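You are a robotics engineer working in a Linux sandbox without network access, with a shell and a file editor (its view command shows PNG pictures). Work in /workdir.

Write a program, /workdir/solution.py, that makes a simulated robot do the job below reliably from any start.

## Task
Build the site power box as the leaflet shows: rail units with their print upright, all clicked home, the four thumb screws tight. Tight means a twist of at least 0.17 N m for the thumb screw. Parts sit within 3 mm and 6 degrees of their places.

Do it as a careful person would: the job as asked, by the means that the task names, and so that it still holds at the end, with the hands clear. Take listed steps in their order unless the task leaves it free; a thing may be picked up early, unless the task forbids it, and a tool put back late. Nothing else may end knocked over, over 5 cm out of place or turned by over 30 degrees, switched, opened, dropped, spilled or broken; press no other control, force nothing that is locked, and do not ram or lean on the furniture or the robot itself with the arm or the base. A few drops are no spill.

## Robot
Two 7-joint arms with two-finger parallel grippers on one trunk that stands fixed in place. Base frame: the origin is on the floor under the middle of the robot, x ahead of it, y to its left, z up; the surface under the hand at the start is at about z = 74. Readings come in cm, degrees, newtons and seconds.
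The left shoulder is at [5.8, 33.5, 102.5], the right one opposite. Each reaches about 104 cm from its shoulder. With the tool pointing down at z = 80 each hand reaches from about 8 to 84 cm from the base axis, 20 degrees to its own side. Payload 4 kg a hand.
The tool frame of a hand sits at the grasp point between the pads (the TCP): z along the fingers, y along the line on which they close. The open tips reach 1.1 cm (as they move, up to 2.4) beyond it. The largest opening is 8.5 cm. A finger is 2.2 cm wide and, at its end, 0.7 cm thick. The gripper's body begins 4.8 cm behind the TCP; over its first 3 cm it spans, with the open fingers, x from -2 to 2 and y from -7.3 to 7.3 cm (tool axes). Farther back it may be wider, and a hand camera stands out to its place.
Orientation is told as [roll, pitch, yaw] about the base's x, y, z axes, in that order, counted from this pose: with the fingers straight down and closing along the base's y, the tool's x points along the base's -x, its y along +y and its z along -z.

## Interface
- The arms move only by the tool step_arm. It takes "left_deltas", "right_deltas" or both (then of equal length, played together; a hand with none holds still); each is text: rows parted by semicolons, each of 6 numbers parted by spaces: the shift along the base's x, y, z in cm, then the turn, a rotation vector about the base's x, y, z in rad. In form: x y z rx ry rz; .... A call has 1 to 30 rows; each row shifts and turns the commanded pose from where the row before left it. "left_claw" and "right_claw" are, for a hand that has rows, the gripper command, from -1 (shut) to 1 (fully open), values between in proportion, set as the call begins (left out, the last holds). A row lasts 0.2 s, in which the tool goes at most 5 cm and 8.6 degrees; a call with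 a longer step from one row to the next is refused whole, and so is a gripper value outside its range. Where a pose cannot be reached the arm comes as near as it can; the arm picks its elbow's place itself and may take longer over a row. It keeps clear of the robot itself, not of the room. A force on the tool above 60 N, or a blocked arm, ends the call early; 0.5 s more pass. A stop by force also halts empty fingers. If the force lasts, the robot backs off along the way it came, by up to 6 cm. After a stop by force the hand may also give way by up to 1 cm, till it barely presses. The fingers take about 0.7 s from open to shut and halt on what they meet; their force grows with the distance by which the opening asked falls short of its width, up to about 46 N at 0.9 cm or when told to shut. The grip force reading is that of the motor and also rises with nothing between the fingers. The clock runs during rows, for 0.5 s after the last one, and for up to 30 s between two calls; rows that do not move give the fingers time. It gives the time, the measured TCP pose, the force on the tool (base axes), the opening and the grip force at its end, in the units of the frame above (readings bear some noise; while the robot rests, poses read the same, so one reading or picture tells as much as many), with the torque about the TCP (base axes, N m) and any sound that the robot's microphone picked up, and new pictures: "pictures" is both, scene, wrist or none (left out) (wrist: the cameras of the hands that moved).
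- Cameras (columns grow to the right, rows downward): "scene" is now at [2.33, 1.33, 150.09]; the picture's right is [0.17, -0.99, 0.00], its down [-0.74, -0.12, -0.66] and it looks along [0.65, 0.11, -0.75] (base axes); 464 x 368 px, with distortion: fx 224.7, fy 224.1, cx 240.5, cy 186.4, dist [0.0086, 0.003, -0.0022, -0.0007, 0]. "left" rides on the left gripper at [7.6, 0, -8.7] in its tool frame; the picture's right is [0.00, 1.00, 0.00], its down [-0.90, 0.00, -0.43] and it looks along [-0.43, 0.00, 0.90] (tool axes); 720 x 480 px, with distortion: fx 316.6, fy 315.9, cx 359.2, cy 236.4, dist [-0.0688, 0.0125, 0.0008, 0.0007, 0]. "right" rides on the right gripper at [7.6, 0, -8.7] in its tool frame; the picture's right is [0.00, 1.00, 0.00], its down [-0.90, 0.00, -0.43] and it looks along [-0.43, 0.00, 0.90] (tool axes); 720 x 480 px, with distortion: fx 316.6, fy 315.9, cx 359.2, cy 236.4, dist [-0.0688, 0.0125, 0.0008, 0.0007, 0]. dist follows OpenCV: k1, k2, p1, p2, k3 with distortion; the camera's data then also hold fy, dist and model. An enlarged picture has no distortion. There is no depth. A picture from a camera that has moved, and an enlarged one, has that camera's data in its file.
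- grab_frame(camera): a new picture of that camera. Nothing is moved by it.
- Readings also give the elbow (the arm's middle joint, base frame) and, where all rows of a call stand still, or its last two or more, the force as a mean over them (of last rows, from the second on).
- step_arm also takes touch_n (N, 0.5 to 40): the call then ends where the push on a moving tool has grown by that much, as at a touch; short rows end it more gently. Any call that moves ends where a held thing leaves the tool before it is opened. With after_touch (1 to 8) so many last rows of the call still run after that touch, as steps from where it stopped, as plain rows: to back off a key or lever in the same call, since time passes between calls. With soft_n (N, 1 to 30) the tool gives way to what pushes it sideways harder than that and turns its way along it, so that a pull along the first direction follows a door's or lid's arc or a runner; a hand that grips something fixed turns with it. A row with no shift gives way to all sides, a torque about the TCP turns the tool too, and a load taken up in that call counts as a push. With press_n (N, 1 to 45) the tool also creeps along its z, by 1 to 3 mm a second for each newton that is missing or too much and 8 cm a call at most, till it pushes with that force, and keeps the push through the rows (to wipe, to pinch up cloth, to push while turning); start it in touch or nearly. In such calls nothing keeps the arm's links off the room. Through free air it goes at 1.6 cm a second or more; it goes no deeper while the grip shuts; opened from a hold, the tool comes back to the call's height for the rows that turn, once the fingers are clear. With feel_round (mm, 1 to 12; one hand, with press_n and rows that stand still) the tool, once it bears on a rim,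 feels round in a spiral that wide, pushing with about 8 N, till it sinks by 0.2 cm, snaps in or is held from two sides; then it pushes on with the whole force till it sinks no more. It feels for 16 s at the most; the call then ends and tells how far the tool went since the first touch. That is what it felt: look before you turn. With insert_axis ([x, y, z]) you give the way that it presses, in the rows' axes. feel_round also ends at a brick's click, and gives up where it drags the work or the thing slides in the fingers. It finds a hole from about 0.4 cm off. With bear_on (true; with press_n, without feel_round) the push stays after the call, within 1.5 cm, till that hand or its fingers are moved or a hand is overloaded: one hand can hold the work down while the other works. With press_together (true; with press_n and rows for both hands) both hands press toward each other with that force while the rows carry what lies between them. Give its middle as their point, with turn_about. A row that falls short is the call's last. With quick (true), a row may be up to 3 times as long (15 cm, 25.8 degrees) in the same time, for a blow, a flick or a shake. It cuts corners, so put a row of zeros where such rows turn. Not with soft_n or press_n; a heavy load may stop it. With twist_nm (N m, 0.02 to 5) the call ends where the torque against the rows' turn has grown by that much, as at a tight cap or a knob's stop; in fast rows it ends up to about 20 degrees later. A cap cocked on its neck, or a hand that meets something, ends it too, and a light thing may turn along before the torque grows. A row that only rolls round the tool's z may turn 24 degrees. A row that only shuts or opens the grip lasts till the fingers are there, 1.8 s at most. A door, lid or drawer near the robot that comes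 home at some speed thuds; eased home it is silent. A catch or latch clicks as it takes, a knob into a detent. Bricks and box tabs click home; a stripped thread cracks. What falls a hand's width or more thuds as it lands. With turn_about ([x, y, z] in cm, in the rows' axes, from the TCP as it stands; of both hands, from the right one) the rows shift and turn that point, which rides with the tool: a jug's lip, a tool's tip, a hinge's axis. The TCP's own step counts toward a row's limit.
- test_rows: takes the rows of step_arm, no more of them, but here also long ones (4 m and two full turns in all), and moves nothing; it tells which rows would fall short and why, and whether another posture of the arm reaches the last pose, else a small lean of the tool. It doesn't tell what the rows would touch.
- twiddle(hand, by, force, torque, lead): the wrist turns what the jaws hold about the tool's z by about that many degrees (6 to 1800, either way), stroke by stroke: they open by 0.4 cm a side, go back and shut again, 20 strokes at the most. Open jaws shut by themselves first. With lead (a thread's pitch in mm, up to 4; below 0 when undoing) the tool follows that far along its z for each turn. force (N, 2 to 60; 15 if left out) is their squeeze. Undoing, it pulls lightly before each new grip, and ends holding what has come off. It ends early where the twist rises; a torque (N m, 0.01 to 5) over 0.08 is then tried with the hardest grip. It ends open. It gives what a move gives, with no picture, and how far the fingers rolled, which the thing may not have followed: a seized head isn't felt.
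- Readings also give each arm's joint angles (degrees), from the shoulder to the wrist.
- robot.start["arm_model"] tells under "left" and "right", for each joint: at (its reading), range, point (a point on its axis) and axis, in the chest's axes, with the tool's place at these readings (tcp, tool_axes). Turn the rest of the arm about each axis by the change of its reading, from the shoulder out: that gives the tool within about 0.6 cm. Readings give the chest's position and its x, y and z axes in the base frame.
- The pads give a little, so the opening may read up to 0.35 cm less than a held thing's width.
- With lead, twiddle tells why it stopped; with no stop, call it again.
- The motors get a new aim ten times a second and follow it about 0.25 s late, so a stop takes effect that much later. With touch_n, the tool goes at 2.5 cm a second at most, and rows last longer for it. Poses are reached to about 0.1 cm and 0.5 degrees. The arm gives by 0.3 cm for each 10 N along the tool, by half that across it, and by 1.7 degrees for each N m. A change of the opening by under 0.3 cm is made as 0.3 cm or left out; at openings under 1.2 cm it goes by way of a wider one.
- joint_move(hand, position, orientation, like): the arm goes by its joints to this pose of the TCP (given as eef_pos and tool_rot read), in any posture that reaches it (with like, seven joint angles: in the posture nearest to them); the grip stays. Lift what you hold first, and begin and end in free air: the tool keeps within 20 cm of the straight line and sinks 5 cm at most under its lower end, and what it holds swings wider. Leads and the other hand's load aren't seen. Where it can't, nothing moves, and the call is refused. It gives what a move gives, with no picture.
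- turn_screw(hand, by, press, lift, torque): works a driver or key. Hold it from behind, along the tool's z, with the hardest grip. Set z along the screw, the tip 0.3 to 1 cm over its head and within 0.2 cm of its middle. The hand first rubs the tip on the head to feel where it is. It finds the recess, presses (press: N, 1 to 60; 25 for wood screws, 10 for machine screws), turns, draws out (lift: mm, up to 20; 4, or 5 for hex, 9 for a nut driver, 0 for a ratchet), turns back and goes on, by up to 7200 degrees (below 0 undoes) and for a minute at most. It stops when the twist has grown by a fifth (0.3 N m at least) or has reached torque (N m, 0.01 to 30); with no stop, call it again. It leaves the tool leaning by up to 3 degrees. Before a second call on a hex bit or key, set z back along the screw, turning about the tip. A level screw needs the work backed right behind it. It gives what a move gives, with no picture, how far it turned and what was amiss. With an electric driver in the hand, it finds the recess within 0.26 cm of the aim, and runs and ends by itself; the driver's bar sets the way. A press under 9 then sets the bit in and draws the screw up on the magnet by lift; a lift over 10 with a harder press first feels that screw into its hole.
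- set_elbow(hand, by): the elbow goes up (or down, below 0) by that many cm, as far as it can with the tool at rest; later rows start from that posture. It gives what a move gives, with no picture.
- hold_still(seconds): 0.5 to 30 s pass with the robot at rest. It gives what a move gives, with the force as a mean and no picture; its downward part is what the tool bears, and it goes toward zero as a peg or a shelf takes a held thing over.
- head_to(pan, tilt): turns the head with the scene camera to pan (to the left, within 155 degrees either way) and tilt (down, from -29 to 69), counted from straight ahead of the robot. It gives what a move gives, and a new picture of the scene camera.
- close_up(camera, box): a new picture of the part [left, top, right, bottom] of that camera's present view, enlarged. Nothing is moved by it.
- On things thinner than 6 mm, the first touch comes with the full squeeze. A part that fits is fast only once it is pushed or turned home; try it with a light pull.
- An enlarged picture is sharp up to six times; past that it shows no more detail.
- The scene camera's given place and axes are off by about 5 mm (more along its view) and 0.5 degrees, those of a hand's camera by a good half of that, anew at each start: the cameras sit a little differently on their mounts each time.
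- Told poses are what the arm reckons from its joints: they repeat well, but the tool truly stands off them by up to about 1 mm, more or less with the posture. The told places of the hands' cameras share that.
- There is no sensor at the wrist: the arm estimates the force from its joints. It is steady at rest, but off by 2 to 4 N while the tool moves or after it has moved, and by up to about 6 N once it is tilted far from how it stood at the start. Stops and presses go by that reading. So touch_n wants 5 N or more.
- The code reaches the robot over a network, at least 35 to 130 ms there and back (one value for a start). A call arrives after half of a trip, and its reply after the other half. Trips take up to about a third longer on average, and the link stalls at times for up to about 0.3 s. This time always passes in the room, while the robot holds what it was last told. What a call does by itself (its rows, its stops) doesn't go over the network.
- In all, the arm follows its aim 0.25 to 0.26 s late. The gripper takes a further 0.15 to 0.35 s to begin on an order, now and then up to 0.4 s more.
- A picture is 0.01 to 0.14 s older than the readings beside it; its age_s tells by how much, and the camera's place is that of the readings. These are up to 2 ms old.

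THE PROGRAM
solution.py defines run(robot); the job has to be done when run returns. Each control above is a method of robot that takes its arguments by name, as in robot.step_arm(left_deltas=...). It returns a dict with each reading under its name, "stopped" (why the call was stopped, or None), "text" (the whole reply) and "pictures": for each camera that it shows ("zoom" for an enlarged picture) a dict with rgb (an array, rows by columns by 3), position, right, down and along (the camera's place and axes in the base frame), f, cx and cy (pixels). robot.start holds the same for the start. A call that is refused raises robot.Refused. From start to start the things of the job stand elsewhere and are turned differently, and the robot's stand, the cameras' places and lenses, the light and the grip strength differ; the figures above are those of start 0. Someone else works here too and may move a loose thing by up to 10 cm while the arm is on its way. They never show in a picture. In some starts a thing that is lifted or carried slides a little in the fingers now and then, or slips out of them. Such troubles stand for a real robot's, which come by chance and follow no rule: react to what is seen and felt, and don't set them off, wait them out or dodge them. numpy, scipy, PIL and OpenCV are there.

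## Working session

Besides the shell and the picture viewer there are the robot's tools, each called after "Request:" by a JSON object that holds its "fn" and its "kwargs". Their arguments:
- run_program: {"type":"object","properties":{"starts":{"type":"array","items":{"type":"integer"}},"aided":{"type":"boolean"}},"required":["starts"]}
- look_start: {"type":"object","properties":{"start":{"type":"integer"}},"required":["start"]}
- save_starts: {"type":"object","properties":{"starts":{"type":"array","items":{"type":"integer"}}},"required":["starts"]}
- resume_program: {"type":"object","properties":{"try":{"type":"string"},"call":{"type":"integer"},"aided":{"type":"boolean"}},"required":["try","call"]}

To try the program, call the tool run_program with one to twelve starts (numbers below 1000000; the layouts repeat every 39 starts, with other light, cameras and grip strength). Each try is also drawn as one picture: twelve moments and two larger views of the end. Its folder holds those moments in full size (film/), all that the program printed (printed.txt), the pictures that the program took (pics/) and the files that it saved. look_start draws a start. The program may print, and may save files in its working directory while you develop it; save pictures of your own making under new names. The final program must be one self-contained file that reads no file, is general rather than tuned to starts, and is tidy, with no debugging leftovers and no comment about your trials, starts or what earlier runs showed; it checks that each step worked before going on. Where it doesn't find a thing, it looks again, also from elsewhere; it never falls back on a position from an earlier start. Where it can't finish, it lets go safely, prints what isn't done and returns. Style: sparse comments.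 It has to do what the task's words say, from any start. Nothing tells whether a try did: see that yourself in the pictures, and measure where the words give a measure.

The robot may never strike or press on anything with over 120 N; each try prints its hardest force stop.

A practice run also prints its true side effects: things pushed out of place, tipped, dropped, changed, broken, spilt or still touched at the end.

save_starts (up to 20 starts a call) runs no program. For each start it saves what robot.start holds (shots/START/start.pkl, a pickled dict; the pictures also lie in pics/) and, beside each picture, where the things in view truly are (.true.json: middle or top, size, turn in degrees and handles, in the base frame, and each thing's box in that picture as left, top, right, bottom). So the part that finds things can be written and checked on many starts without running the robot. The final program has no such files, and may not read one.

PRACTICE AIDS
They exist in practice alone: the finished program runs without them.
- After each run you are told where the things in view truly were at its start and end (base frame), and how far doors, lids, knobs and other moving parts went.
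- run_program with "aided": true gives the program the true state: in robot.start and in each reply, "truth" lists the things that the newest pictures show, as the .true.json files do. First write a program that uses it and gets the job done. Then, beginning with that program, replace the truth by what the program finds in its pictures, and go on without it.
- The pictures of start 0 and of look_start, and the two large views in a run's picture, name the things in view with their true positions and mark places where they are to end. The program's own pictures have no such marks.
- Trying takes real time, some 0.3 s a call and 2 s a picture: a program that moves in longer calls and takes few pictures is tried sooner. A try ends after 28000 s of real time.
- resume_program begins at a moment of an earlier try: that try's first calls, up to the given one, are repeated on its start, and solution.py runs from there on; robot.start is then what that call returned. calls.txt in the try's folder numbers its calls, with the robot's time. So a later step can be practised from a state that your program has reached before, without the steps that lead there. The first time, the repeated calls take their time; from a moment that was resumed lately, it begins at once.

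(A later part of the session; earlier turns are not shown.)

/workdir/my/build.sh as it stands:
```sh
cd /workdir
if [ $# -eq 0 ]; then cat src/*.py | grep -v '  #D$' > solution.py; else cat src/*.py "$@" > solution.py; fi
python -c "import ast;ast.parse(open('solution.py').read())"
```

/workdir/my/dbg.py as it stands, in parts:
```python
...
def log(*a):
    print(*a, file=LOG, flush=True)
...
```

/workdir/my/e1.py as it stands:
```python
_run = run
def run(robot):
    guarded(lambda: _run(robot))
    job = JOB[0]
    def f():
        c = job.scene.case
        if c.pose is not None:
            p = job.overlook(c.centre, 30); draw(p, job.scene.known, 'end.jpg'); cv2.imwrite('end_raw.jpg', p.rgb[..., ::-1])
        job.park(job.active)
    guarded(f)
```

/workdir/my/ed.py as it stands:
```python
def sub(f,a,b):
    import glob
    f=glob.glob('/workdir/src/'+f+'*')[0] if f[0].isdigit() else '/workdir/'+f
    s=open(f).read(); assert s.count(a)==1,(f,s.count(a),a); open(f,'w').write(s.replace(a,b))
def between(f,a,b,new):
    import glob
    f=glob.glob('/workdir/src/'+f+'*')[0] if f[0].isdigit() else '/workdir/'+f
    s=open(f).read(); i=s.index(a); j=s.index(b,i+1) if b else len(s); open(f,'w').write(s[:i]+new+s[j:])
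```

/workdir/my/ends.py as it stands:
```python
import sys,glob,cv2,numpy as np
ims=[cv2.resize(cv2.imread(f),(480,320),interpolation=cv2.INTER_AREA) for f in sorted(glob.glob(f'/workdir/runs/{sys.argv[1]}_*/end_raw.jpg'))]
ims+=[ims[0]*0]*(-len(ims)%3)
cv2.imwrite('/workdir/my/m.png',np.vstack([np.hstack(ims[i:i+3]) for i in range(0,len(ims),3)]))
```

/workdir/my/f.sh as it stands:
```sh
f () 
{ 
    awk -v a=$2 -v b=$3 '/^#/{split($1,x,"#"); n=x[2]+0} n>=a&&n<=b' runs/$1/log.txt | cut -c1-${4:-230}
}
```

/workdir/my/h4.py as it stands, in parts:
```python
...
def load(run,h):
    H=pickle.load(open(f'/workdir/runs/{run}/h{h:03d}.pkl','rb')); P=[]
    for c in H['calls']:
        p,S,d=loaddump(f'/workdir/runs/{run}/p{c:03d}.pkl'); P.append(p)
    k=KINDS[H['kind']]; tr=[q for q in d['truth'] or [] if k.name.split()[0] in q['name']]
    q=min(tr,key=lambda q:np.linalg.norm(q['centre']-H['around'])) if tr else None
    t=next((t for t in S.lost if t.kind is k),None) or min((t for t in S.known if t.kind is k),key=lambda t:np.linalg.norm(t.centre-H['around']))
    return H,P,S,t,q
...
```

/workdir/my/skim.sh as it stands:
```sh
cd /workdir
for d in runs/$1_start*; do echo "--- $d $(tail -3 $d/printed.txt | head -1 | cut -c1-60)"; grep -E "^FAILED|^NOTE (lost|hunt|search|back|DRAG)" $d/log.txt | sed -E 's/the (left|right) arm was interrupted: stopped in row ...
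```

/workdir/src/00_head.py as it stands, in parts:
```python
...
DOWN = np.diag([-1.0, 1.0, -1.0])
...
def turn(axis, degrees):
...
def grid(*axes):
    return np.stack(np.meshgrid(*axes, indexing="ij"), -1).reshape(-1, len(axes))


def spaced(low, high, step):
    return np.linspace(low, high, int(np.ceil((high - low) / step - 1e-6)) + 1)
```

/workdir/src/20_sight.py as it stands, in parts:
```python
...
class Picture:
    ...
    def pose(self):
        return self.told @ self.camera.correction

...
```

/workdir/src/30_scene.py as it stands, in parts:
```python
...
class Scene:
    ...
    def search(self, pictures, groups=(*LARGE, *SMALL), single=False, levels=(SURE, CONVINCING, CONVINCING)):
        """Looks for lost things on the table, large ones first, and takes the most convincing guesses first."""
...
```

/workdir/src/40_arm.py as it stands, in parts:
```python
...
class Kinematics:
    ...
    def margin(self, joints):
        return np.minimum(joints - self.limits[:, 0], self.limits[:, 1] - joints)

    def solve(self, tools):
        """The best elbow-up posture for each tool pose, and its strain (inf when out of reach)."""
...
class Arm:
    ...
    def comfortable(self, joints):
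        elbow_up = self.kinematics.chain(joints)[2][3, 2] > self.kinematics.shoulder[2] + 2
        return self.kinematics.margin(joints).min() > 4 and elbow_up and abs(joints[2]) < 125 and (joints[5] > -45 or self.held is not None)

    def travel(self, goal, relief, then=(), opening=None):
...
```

```bash
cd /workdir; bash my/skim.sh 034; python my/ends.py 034
```

```text
--- runs/034_start316 The power box is built.
lost@46 windo 0.00|back@53 windo 0.59|!DROP|lost@270 circu 0.97|search@273 circu:0.85[80 -2 75]|hunt@279 circu 0.94/2.24 [79.8 -2.1 74.9] z[1. 0. 0.]  5s|!DROP|lost@352 earth 0.98|search@355 earth:0.80[62 -4 75]|hunt@359 earth 0.80/2.07 [62.  -3.9 74.9] z[-1.  0.  0.]  10s|
p-.03 p.05 p.08 p.12 p.06 p.06 p.15 p.16 p.11 p.11 p.05 p.32 p.09 p.05 p.02 g.21 p.01 g.11 p-.00 g.11 p.81 p.81 p.80 p.78 p.80 p.79 p.79 g.10 p.79 p.81 p.01 g.16 p-.02 p.11 p.02 
--- runs/034_start318 The power box is built.
!the right arm finds no way |lost@84 main  0.81|hunt@92 main  0.85/1.66 [ 57.  -31.8  78.1] z[ 0.9 -0.4  0.3]A  5s|!the right arm was interrupted: None |lost@155 surge 0.86|search@158 surge:0.86[ 64 -29  77]|hunt@162 surge 0.89/1.22 [ 63.6 -29.3  77. ] z[0. 0. 1.]  5s|!the left arm was interrupted: None |lost@400 cover 0.90|search@403 cover:0.82[68 33 76]|hunt@407 cover 0.87/1.97 [68.2 33.3 76.2] z[0. 0. 1.]  12s|DRAG thumb screw left t8 [78.93  7.55 75.1 ] t90 h-175 -> [80.37 10.18 75.1|lost@693 thumb 0.91|back@695 thumb 0.81|
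p-.03 p-.10 p.04 p.10 p.14 p.05 p.05 p-.19 p.10 p.06 p.06 p.01 p.03 p.02 p.05 g.10 p-.03 g-.06 p-.00 g.12 p-.00 g.08 p-.02 p.08 
--- runs/034_start329 The power box is built.

p-.01 p-.00 p.18 p.12 p.07 p.09 p.08 p.07 p.11 p.10 p.09 p.07 p.05 p.06 p.06 g.12 p.00 g.03 p.33 p.79 p.79 p-.01 g.02 p.01 g.01 p.11 p.03 
--- runs/034_start346 The power box is built.
lost@36 cable 0.97|!the fingers did not close on the cable gland |search@38 cable:0.89[44 17 76]|hunt@42 cable 0.82/0.98 [43.5 17.4 75.7] z[0. 0. 1.]  10s|
p-.01 p.07 p.09 p.09 p.07 p.05 p.09 p.12 p.08 p.07 p.05 p.08 p.03 p.05 p.08 g-.03 p.03 g.08 p-.01 g.15 p.00 g.10 p-.01 p.11 
--- runs/034_start347 The power box is built.
lost@32 windo 0.00|back@39 windo 0.63|
p.03 p.01 p.15 p.12 p.10 p-.01 p.15 p.08 p.08 p.11 p.12 p.12 p.08 p.13 p.02 g.18 p-.00 g.04 p.01 g.03 p.03 g.09 p-.01 p.16 p-.07 
--- runs/034_start348 The power box is built.

p-.03 p-.06 p.13 p.14 p.05 p-.07 p.17 p.05 p.08 p.06 p.05 p.03 p.05 p.02 p.02 g.01 p.03 g.08 p.02 g.05 p.39 p.00 g.06 p.04 p.10 
--- runs/034_start349 The power box is built.
lost@83 earth 0.10|search@85 earth:0.76[ 98 -20  76]|
p.00 p.06 p.11 p.19 p.22 p.11 p.08 p.15 p.12 p.10 p.10 p.12 p.08 p.01 p.10 g.12 p.01 g.05 p.42 p.03 g.13 p.00 g.01 p-.02 p.12 
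--- runs/034_start375 The power box is built.
!DROP|lost@194 circu 0.57|search@197 circu:0.83[ 34 -39  75]|hunt@202 circu 0.90/2.22 [ 34.2 -38.7  74.9] z[1. 0. 0.]  4s|!DROP|lost@212 circu 0.79|search@215 circu:0.82[ 35 -40  75]|hunt@221 circu 0.89/2.10 [ 35.  -40.   74.9] z[1. 0. 0.]  5s|!DROP|lost@258 circu 0.87|search@261 circu:0.76[72 -9 75]|hunt@265 circu 0.90/2.22 [72.1 -8.6 74.9] z[1. 0. 0.]  6s|!DROP|lost@275 circu 0.96|search@278 circu:0.83[ 70 -21  75]|hunt@282 circu 0.94/2.24 [ 69.6 -21.3  74.9] z[1. 0. 0.]  5s|!DROP|lost@316 circu 0.97|search@319 circu:0.98[ 64 -22  75]|hunt@323 circu 0.92/2.04 [ 63.6 -22.4  74.9] z[-1.  0.  0.]  5s|!the right arm was interrupted: None |lost@640 thumb 0.78|search@645 thumb:0.70[ 56 -15  75]|hunt@649 thumb 0.80/0.74 [ 56.5 -18.2  75.9] z[0. 0. 1.]  5s|
p-.04 p.06 p.10 p.11 p.10 p.08 p.14 p.09 p.14 p.10 p-.03 p.06 p.08 p.05 p.02 g-.22 p.41 p.79 p.05 g.12 p-.02 g.10 p-.02 g.00 p.00 p.01 
```

View /workdir/my/m.png

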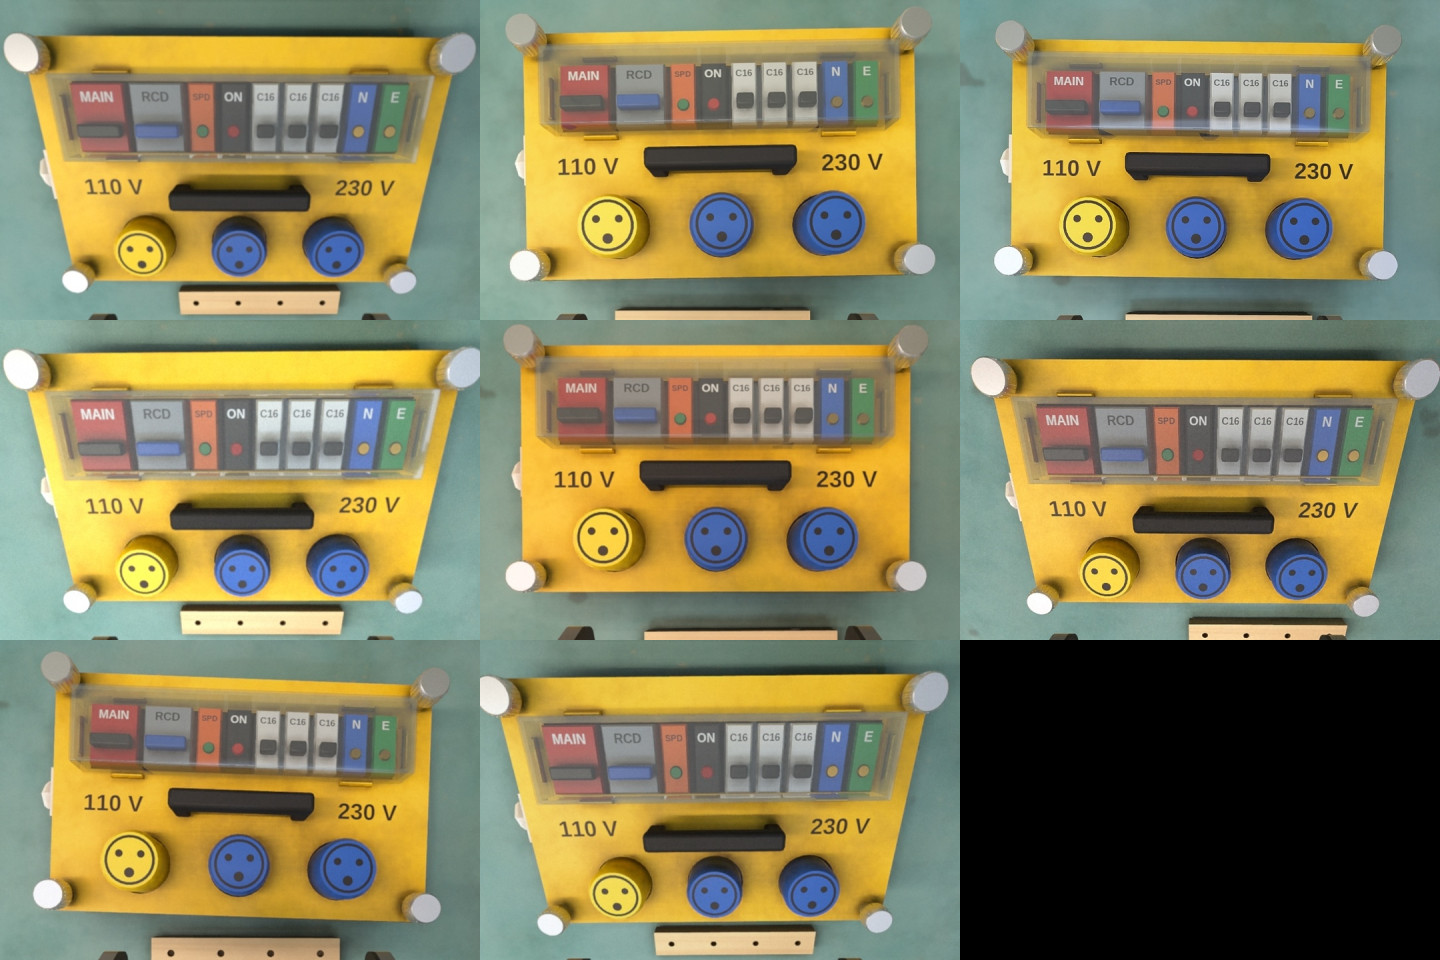

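```bash
cd /workdir; . my/f.sh; f 034_start318 66 93 210 | sed 's/ step_//'; for r in 316 329 347; do echo "--- $r"; n=$(grep -n "^== window" runs/034_start$r/log.txt | head -1 | cut -d: -f1); tail -n +$n runs/034_start$r/log.txt | grep -E "TAKE|look|hold|touch_n=10|proud|snap" | cut -c1-150 | sed 's/ step_//'; done
```

```text
#66 150s Rdeltas=1 Rclaw=0.31 | [ 60.47 -52.69  76.63] t1 F[1. 1. 3.] g5.64  
#67 151s Rdeltas=2 | [ 60.43 -52.72  79.16] t1 F[0. 0. 2.] g5.64  
== main switch at call 67 cpu 85 real 419
#68 154s Rdeltas=6 Rclaw=1.0 | [ 60.91 -55.11  84.21] t30 F[-1.  0.  1.] g8.53  
  look v069 odd [] surge  0.89 d0.19 ; neutra 0.73 d0.25o ; earth  0.90 d0.18 ; main s 0.81 d0.10o 
TAKE main switch right cost 12.3 w4.5 tilt 30/60 [ 59.26 -47.23  75.8 ] t90 h38  -> [ 59.9 -50.5  74. ] t0 h-119
#70 156s Rdeltas=2 Rclaw=0.31 | [ 60.6  -53.92  81.88] t30 F[-1.  1.  3.] g5.64  
#71 159s Rdeltas=3 touch_n=12 | [ 60.65 -53.84  76.7 ] t30 F[-2. -1.  0.] g5.64  
#72 161s Rdeltas=1 Rclaw=-1.0 | [ 60.66 -53.86  76.74] t30 F[-3. -1.  1.] g4.52  
#73 162s Rdeltas=2 | [ 60.67 -53.87  78.25] t30 F[-2.  1. -2.] g4.52  
#74 166s Rdeltas=8 | [ 58.1  -34.96 101.03] t30 F[-2.  2. -3.] g4.52  
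  joints [133.4 -56.2 106.9  63.8  22.9  91.3 -91.5] like [-33.1, 33.7, -0.0, 98.2, -64.2, 73.5, 129.3] [ 58. -35. 101.] [   0.   60. -119.]
  joints [133.4 -56.2 106.9  63.8  22.9  91.3 -91.5] like [-15.0, 27.6, -0.0, 110.3, -77.6, 59.5, 130.8] [ 58. -20. 101.] [   0.   60. -119.]
  joints [133.4 -56.2 106.9  63.8  22.9  91.3 -91.5] like [-46.0, 44.3, -0.0, 76.6, -55.8, 88.0, 124.9] [ 58. -50. 101.] [   0.   60. -119.]
  joints [133.4 -56.2 106.9  63.8  22.9  91.3 -91.5] like [-2.2, 30.5, 0.0, 72.0, 0.0, 77.5, 63.6] [ 58. -35. 101.] [   0.    0. -119.]
  joints [133.4 -56.2 106.9  63.8  22.9  91.3 -91.5] like [-2.2, 30.5, -0.0, 72.0, 0.0, 77.5, 83.6] [ 58. -35. 101.] [  0.   0. -99.]
  joints [133.4 -56.2 106.9  63.8  22.9  91.3 -91.5] like [-2.2, 30.5, -0.0, 72.0, 0.0, 77.5, 43.6] [ 58. -35. 101.] [   0.    0. -139.]
  joints [133.4 -56.2 106.9  63.8  22.9  91.3 -91.5] like [6.5, 26.5, -0.0, 112.4, -93.8, 45.2, 130.7] [ 58.  -5. 101.] [   0.   60. -119.]
FAILED the right arm finds no way 
#75 168s Rdeltas=2 | [ 58.09 -34.97 102.52] t30 F[-2.  0. -1.] g4.52  
#76 171s Rdeltas=1 | [ 58.05 -34.96 101.03] t30 F[-3. -0. -0.] g4.52  
  joints [133.2 -56.2 106.8  63.9  22.8  91.2 -91.5] like [28.8, 30.4, 0.0, 104.8, 69.5, 67.5, -130.4] [ 58. -35. 101.] [  0.  60. 121.]
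  joints [133.2 -56.2 106.8  63.9  22.8  91.2 -91.5] like [43.3, 39.6, 0.0, 86.2, 58.9, 81.5, -126.7] [ 58. -20. 101.] [  0.  60. 121.]
  joints [133.2 -56.2 106.8  63.9  22.8  91.2 -91.5] like [-13.6, 28.4, -30.8, 114.1, 90.5, 67.4, -132.5] [ 58. -50. 101.] [  0.  60. 121.]
  joints [133.2 -56.2 106.8  63.9  22.8  91.2 -91.5] like [-2.2, 30.5, -0.0, 72.0, 0.0, 77.6, -56.4] [ 58. -35. 101.] [  0.   0. 121.]
  joints [133.2 -56.2 106.8  63.9  22.8  91.2 -91.5] like [-2.2, 30.5, 0.0, 72.0, 0.0, 77.5, -36.4] [ 58. -35. 101.] [  0.   0. 141.]
  joints [133.2 -56.2 106.8  63.9  22.8  91.2 -91.5] like [-2.2, 30.5, 0.0, 72.0, -0.0, 77.6, -76.4] [ 58. -35. 101.] [  0.   0. 101.]
  joints [133.2 -56.2 106.8  63.9  22.8  91.2 -91.5] like [14.0, 32.7, 0.0, 68.1, -0.0, 79.1, -72.7] [ 58. -20. 101.] [  0.   0. 121.]
#77 173s Rdeltas=2 | [ 58.07 -34.97 102.48] t30 F[-4. -1. -0.] g4.52  
#78 176s Rdeltas=1 | [ 58.06 -34.99 101.  ] t30 F[-1. -2. -0.] g4.52  
  joints [133.2 -56.3 106.8  63.9  22.8  91.2 -91.5] like [28.8, 30.4, 0.0, 104.8, 69.5, 67.5, -130.4] [ 58. -35. 101.] [  0.  60. 121.]
  joints [133.2 -56.3 106.8  63.9  22.8  91.2 -91.5] like [43.3, 39.6, 0.0, 86.2, 58.9, 81.5, -126.7] [ 58. -20. 101.] [  0.  60. 121.]
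  joints [133.2 -56.3 106.8  63.9  22.8  91.2 -91.5] like [-13.6, 28.4, -30.8, 114.1, 90.5, 67.4, -132.5] [ 58. -50. 101.] [  0.  60. 121.]
  joints [133.2 -56.3 106.8  63.9  22.8  91.2 -91.5] like [-2.2, 30.5, -0.0, 72.0, 0.0, 77.6, -56.4] [ 58. -35. 101.] [  0.   0. 121.]
  joints [133.2 -56.3 106.8  63.9  22.8  91.2 -91.5] like [-2.2, 30.5, 0.0, 72.0, 0.0, 77.5, -36.4] [ 58. -35. 101.] [  0.   0. 141.]
  joints [133.2 -56.3 106.8  63.9  22.8  91.2 -91.5] like [-2.2, 30.5, 0.0, 72.0, -0.0, 77.6, -76.4] [ 58. -35. 101.] [  0.   0. 101.]
  joints [133.2 -56.3 106.8  63.9  22.8  91.2 -91.5] like [14.0, 32.7, 0.0, 68.1, -0.0, 79.1, -72.7] [ 58. -20. 101.] [  0.   0. 121.]
#79 178s Rdeltas=2 | [ 58.07 -34.96 102.53] t30 F[-0. -1.  0.] g4.52  
#80 181s Rdeltas=1 | [ 58.05 -35.03 100.98] t30 F[-2. -2. -1.] g4.52  
  joints [133.1 -56.3 106.7  64.   22.9  91.2 -91.5] like [28.8, 30.4, 0.0, 104.8, 69.5, 67.5, -130.4] [ 58. -35. 101.] [  0.  60. 121.]
  joints [133.1 -56.3 106.7  64.   22.9  91.2 -91.5] like [43.3, 39.6, 0.0, 86.2, 58.9, 81.5, -126.7] [ 58. -20. 101.] [  0.  60. 121.]
  joints [133.1 -56.3 106.7  64.   22.9  91.2 -91.5] like [-13.6, 28.4, -30.8, 114.1, 90.5, 67.4, -132.5] [ 58. -50. 101.] [  0.  60. 121.]
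  joints [133.1 -56.3 106.7  64.   22.9  91.2 -91.5] like [-2.2, 30.5, -0.0, 72.0, 0.0, 77.6, -56.4] [ 58. -35. 101.] [  0.   0. 121.]
  joints [133.1 -56.3 106.7  64.   22.9  91.2 -91.5] like [-2.2, 30.5, 0.0, 72.0, 0.0, 77.5, -36.4] [ 58. -35. 101.] [  0.   0. 141.]
  joints [133.1 -56.3 106.7  64.   22.9  91.2 -91.5] like [-2.2, 30.5, 0.0, 72.0, -0.0, 77.6, -76.4] [ 58. -35. 101.] [  0.   0. 101.]
  joints [133.1 -56.3 106.7  64.   22.9  91.2 -91.5] like [14.0, 32.7, 0.0, 68.1, -0.0, 79.1, -72.7] [ 58. -20. 101.] [  0.   0. 121.]
#81 190s Rdeltas=14 touch_n=10 | [ 58.07 -34.99  80.34] t30 F[-1. -0.  2.] g4.52 STOP  12 : touch 
#82 191s Rdeltas=4 touch_n=10 | [ 58.06 -34.99  80.33] t30 F[-2.  1.  0.] g4.52 STOP  1 : touch 
#83 192s Rdeltas=1 Rclaw=0.31 | [ 58.08 -34.99  80.33] t30 F[-2.  0.  2.] g5.64  
#84 193s Rdeltas=2 | [ 58.09 -34.97  82.81] t30 F[-3.  0.  1.] g5.64  
NOTE lost@84 main  0.81
== main switch at call 84 cpu 97 real 486
#85 195s Rdeltas=7 Rclaw=1.0 | [ 57.43 -31.2  106.62] t0 F[0. 0. 2.] g8.53  
#87 200s Rdeltas=4 | [ 42.03 -35.05 101.02] t0 F[ 0. -0.  1.] g8.53  
  joints [ 117.9  -21.6  104.9  104.2   22.    71.5 -109.3] like [47.0, 29.0, -0.0, 92.4, 34.4, 89.7, -137.0] [ 42. -20. 101.] [  0.  45. 100.]
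#88 205s joint position=[42.0, -20.0, 101.0] orientation=[0.0, 45.0, 100.0] like=[47.0, 29.0, -0.0, 92.4, 34.4, 89.7, -137.0] | [ 42.07 -20.   100.97] t45 F[2. 2. 2.] g8.53  
#89 207s Rdeltas=5 Rclaw=1.0 | [ 53.08 -13.37  91.69] t45 F[4. 5. 1.] g8.53  
#91 213s Rdeltas=19 Rclaw=1.0 | [ 44.5  -44.95  91.7 ] t45 F[-2.  1. -0.] g8.53  
NOTE hunt@92 main  0.85/1.66 [ 57.  -31.8  78.1] z[ 0.9 -0.4  0.3]A  5s
#93 240s Rdeltas=17 Rclaw=1.0 | [ 58.68 -37.5   86.22] t55 F[-2.  0.  1.] g8.53  
  look v094 odd [] case 0.86 d0.16o ; earth  0.59 d0.18o ; circui 0.98 d0.21o ; earth  0.92 d0.20 ; blue o 0.81 d0.07o ; thumb  0.93 d0.28o ; main s 0.78 d0.13o 
TAKE main switch right cost 6.1 w4.5 tilt 55/23 [ 55.73 -28.8   77.04] t75 h173 astray -> seat
--- 316
  look v935 odd [] window 0.97 d0.26o 
TAKE window left cost 2.5 w5.4 tilt 0/0 [50.46 50.13 74.  ] t0 h90  -> seat
  look v941 odd [] case 0.79 d0.12o ; screw  0.99 d0.30o 
  hold 0.88 [-0.    0.07  0.27] [ 0. -0.  0.] 
#943 2094s Ldeltas=4 touch_n=10 | [69.33 14.92 82.47] t1 F[-3. -1.  2.] g5.40 STOP  4 : touch 
  proud 0.11
  look v949 odd [] case 0.80 d0.01o ; screw  0.98 d0.02o 
  hold 0.92 [-0.   -0.03 -0.12] [-0.  -1.3  0.4] 
#951 2110s Ldeltas=4 touch_n=10 | [69.31 14.7  82.27] t1 F[-2.  2.  1.] g5.40 STOP  4 : touch 
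  proud 0.02
#952 2112s Ldeltas=5 touch_n=40 | [69.29 14.75 82.13] t1 F[-4.  3.  4.] g5.40 STOP  4 : touch heard: snap
--- 329
  look v792 odd [] window 0.97 d0.23o 
TAKE window left cost 3.4 w5.4 tilt 15/15 [53.49 37.11 74.  ] t0 h95  -> seat
  look v798 odd [] case 0.79 d0.08o ; screw  0.94 d0.22o 
  hold 0.91 [-0.03  0.04  0.08] [ 0.1  0.5 -0.2] 
#800 1749s Ldeltas=4 touch_n=10 | [69.29  0.5  82.59] t15 F[ 0. -1. -0.] g5.39 STOP  4 : touch 
  proud 0.03
#801 1751s Ldeltas=5 touch_n=40 | [69.3   0.53 82.42] t15 F[ 0. -0.  1.] g5.39 STOP  4 : touch heard: snap
--- 347
  look v805 odd [] window 0.93 d0.12o 
TAKE window left cost 3.4 w5.4 tilt 15/15 [51.22 34.12 74.  ] t0 h-93  -> seat
  look v811 odd [] case 0.78 d0.08o ; screw  0.96 d0.25o 
  hold 0.91 [-0.06  0.04  0.16] [ 0.   0.3 -0.1] 
#813 1770s Ldeltas=4 touch_n=10 | [69.36  0.52 82.8 ] t15 F[-1.  1.  1.] g5.41 STOP  4 : touch 
  proud 0.16
  look v819 odd [] case 0.79 d0.05o ; screw  0.95 d0.02o 
  hold 0.92 [ 0.01  0.01 -0.  ] [ 0.   0.5 -0. ] 
#821 1785s Ldeltas=4 touch_n=10 | [69.39  0.71 82.57] t15 F[-0. -0. -1.] g5.41 STOP  4 : touch 
  proud -0.07
#822 1787s Ldeltas=5 touch_n=40 | [69.32  0.68 82.43] t15 F[-1.  0. -0.] g5.41 STOP  4 : touch heard: snap
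```

```bash
cd /workdir; python - <<'E'
import glob,re,pickle,numpy as np
print(np.array(pickle.load(open('shots/0/start.pkl','rb'))['arm_model']['right']['range']).tolist())
n=0;mir=0;tot=0
for d in sorted(glob.glob('runs/029_*')+glob.glob('runs/03[1-4]_*')):
    L=open(d+'/log.txt').read().split('\n'); gap={'L':8.5,'R':8.5}; held=False; out=[]; i=0
    while i<len(L):
        l=L[i]
        if l.startswith('TAKE'): tot+=1
        m=re.search(r' g(\d+\.\d+)',l) if l.startswith('#') else None
        if 'claw=-1.0' in l: held=True
        elif 'claw=' in l: held=False
        if l.startswith('  joints'):
            j=i
            while L[j].startswith('  joints'): j+=1
            ok=' joint ' in L[j]
            J=[float(x) for x in re.search(r'\[(.*?)\]',l)[1].split()]
            if held or not ok: out.append('%s%d%s%s'%('H' if held else 'e',j-i,'ok' if ok else 'NO',np.round(J).astype(int).tolist()))
            else: n+=1
            i=j
        else: i+=1
    if out: print(d[5:],*out)
print('empty swings',n,'takes',tot)
J=np.array([j for f in glob.glob('runs/03[134]_*/s*.pkl') for d in [pickle.load(open(f,'rb'))] for j in [d['joints'][['left','right'].index(d['active'])]]])
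print(len(J),'j2<0',np.mean(J[:,1]<0),'j2<-20',np.mean(J[:,1]<-20),'|j3|>90',np.mean(abs(J[:,2])>90),'|j3|>60',np.mean(abs(J[:,2])>60),'both',np.mean((J[:,1]<-10)&(abs(J[:,2])>75)))
E
```

```text
[[-175.0, 175.0], [-126.0, 126.0], [-175.0, 175.0], [2.0, 145.0], [-175.0, 175.0], [-117.0, 117.0], [-175.0, 175.0]]
029_start194 H1ok[-43, 26, -14, 88, -25, 55, -103] H7NO[-42, 22, -57, 106, -136, -40, -46] H7NO[-20, 24, -55, 102, -130, -45, -58]
029_start199 H1ok[14, 45, -37, 52, 25, 89, 31] H3ok[2, 26, 40, 105, -68, 69, 117]
029_start215 H1ok[-5, 21, 9, 91, -22, 57, -120]
029_start224 H1ok[-41, 36, -38, 79, -7, 83, -67]
031_start282 H1ok[-42, 56, -98, 100, 68, 64, -28] H1ok[-4, 36, -33, 76, -9, 58, -112]
031_start284 H1ok[-24, 55, -64, 58, 17, 91, -89] H3ok[-12, 49, -85, 93, 76, 69, 117]
031_start285 H1ok[-24, 46, -49, 65, 3, 81, -89]
031_start286 H1ok[-12, 57, -70, 59, 24, 80, -111]
031_start288 H1ok[10, 48, -78, 86, 74, 98, 61]
031_start292 H1ok[-35, 28, -50, 88, 22, 75, -39] H1ok[-18, 33, -58, 84, 28, 79, -16] H1ok[4, 43, -60, 70, 36, 86, -18]
031_start305 H1ok[-20, 38, -32, 72, -11, 74, -87] H1ok[4, 43, -61, 70, 37, 86, 0] H1ok[-14, 45, -60, 76, 9, 71, -104] H2ok[58, 29, 27, 85, 13, 50, 123]
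032_start289 H1ok[-36, 39, -37, 65, 23, 83, 54]
032_start291 H1ok[-15, 30, -59, 98, 60, 60, 98]
032_start297 H1ok[-38, 36, -59, 89, 1, 66, -97] H1ok[-38, 35, -58, 90, 0, 65, -98]
032_start298 H1ok[-19, 36, -29, 76, -14, 70, -90]
033_start328 H1ok[24, 45, 59, 75, -65, 103, -52]
033_start333 H1ok[12, 36, -60, 90, 62, 80, 73]
033_start334 H1ok[-24, 47, -56, 69, 9, 91, -72] H1ok[-24, 27, -32, 91, -18, 66, -83]
033_start337 H1ok[-14, 28, -18, 86, -24, 60, -97]
033_start338 H1ok[-32, 38, -53, 83, -1, 73, -87] H5ok[-46, 39, -73, 96, 12, 58, -119]
033_start340 H1ok[4, 38, -71, 96, 68, 78, 79]
033_start343 H1ok[47, 47, 74, 70, -44, 93, -16] H1ok[11, 48, -47, 52, 32, 91, -70] H1ok[5, 57, -74, 51, 54, 100, 33]
034_start318 H7NO[133, -56, 107, 64, 23, 91, -92] H7NO[133, -56, 107, 64, 23, 91, -92] H7NO[133, -56, 107, 64, 23, 91, -92] H7NO[133, -56, 107, 64, 23, 91, -92] H1ok[-30, 37, -78, 102, 67, 59, 112]
034_start346 H1ok[-32, 31, -20, 82, -21, 68, -87] H1ok[-12, 43, -55, 75, 5, 73, -98]
034_start347 H4ok[-1, 14, 10, 106, -25, 35, -138]
034_start348 H1ok[-2, 36, -32, 67, 18, 81, -51]
034_start349 H2ok[-28, 30, -69, 102, 58, 51, 118] H1ok[-32, 45, -66, 70, 40, 88, -51] H1ok[-10, 45, -52, 70, 57, 101, 48]
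034_start375 H1ok[-43, 35, -68, 87, 32, 79, 6] H1ok[-35, 32, -51, 91, -6, 64, -94]
empty swings 43 takes 1325
973 j2<0 0.0020554984583761563 j2<-20 0.0020554984583761563 |j3|>90 0.003083247687564234 |j3|>60 0.12949640287769784 both 0.0020554984583761563
```

```bash
cd /workdir; cat > /tmp/e.py <<'E'
from ed import *
sub('40','''        return self.kinematics.margin(joints).min() > 4 and elbow_up and abs(joints[2]) < 125 and (joints[5] > -45 or self.held is not None)
''','''        mirrored = joints[1] < -30 or joints[5] < -45
        return self.kinematics.margin(joints).min() > 4 and elbow_up and abs(joints[2]) < 125 and (self.held is not None or not mirrored)
''')
E
PYTHONPATH=/workdir/my python /tmp/e.py; python - <<'E'
exec(open('/workdir/my/env.py').read())
st=pickle.load(open('shots/0/start.pkl','rb')); K=Kinematics(st,'right')
T=(pose(grid(spaced(26,90,4),spaced(-65,25,5),[77,85,101]))[:,None]@pose(rotation=(turn('z',range(0,360,30))[:,None]@turn('y',[0,30,60])@DOWN).reshape(-1,3,3))).reshape(-1,4,4)
j,s=K.solve(T); ok=np.isfinite(s); print(ok.mean(),np.percentile(j[ok,1],[0,.1,1,5]))
E
bash my/build.sh my/dbg.py my/e1.py
```

```text
0.5414230019493177 [-22.88533561 -12.51134245  -4.68902644  13.11281276]
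```

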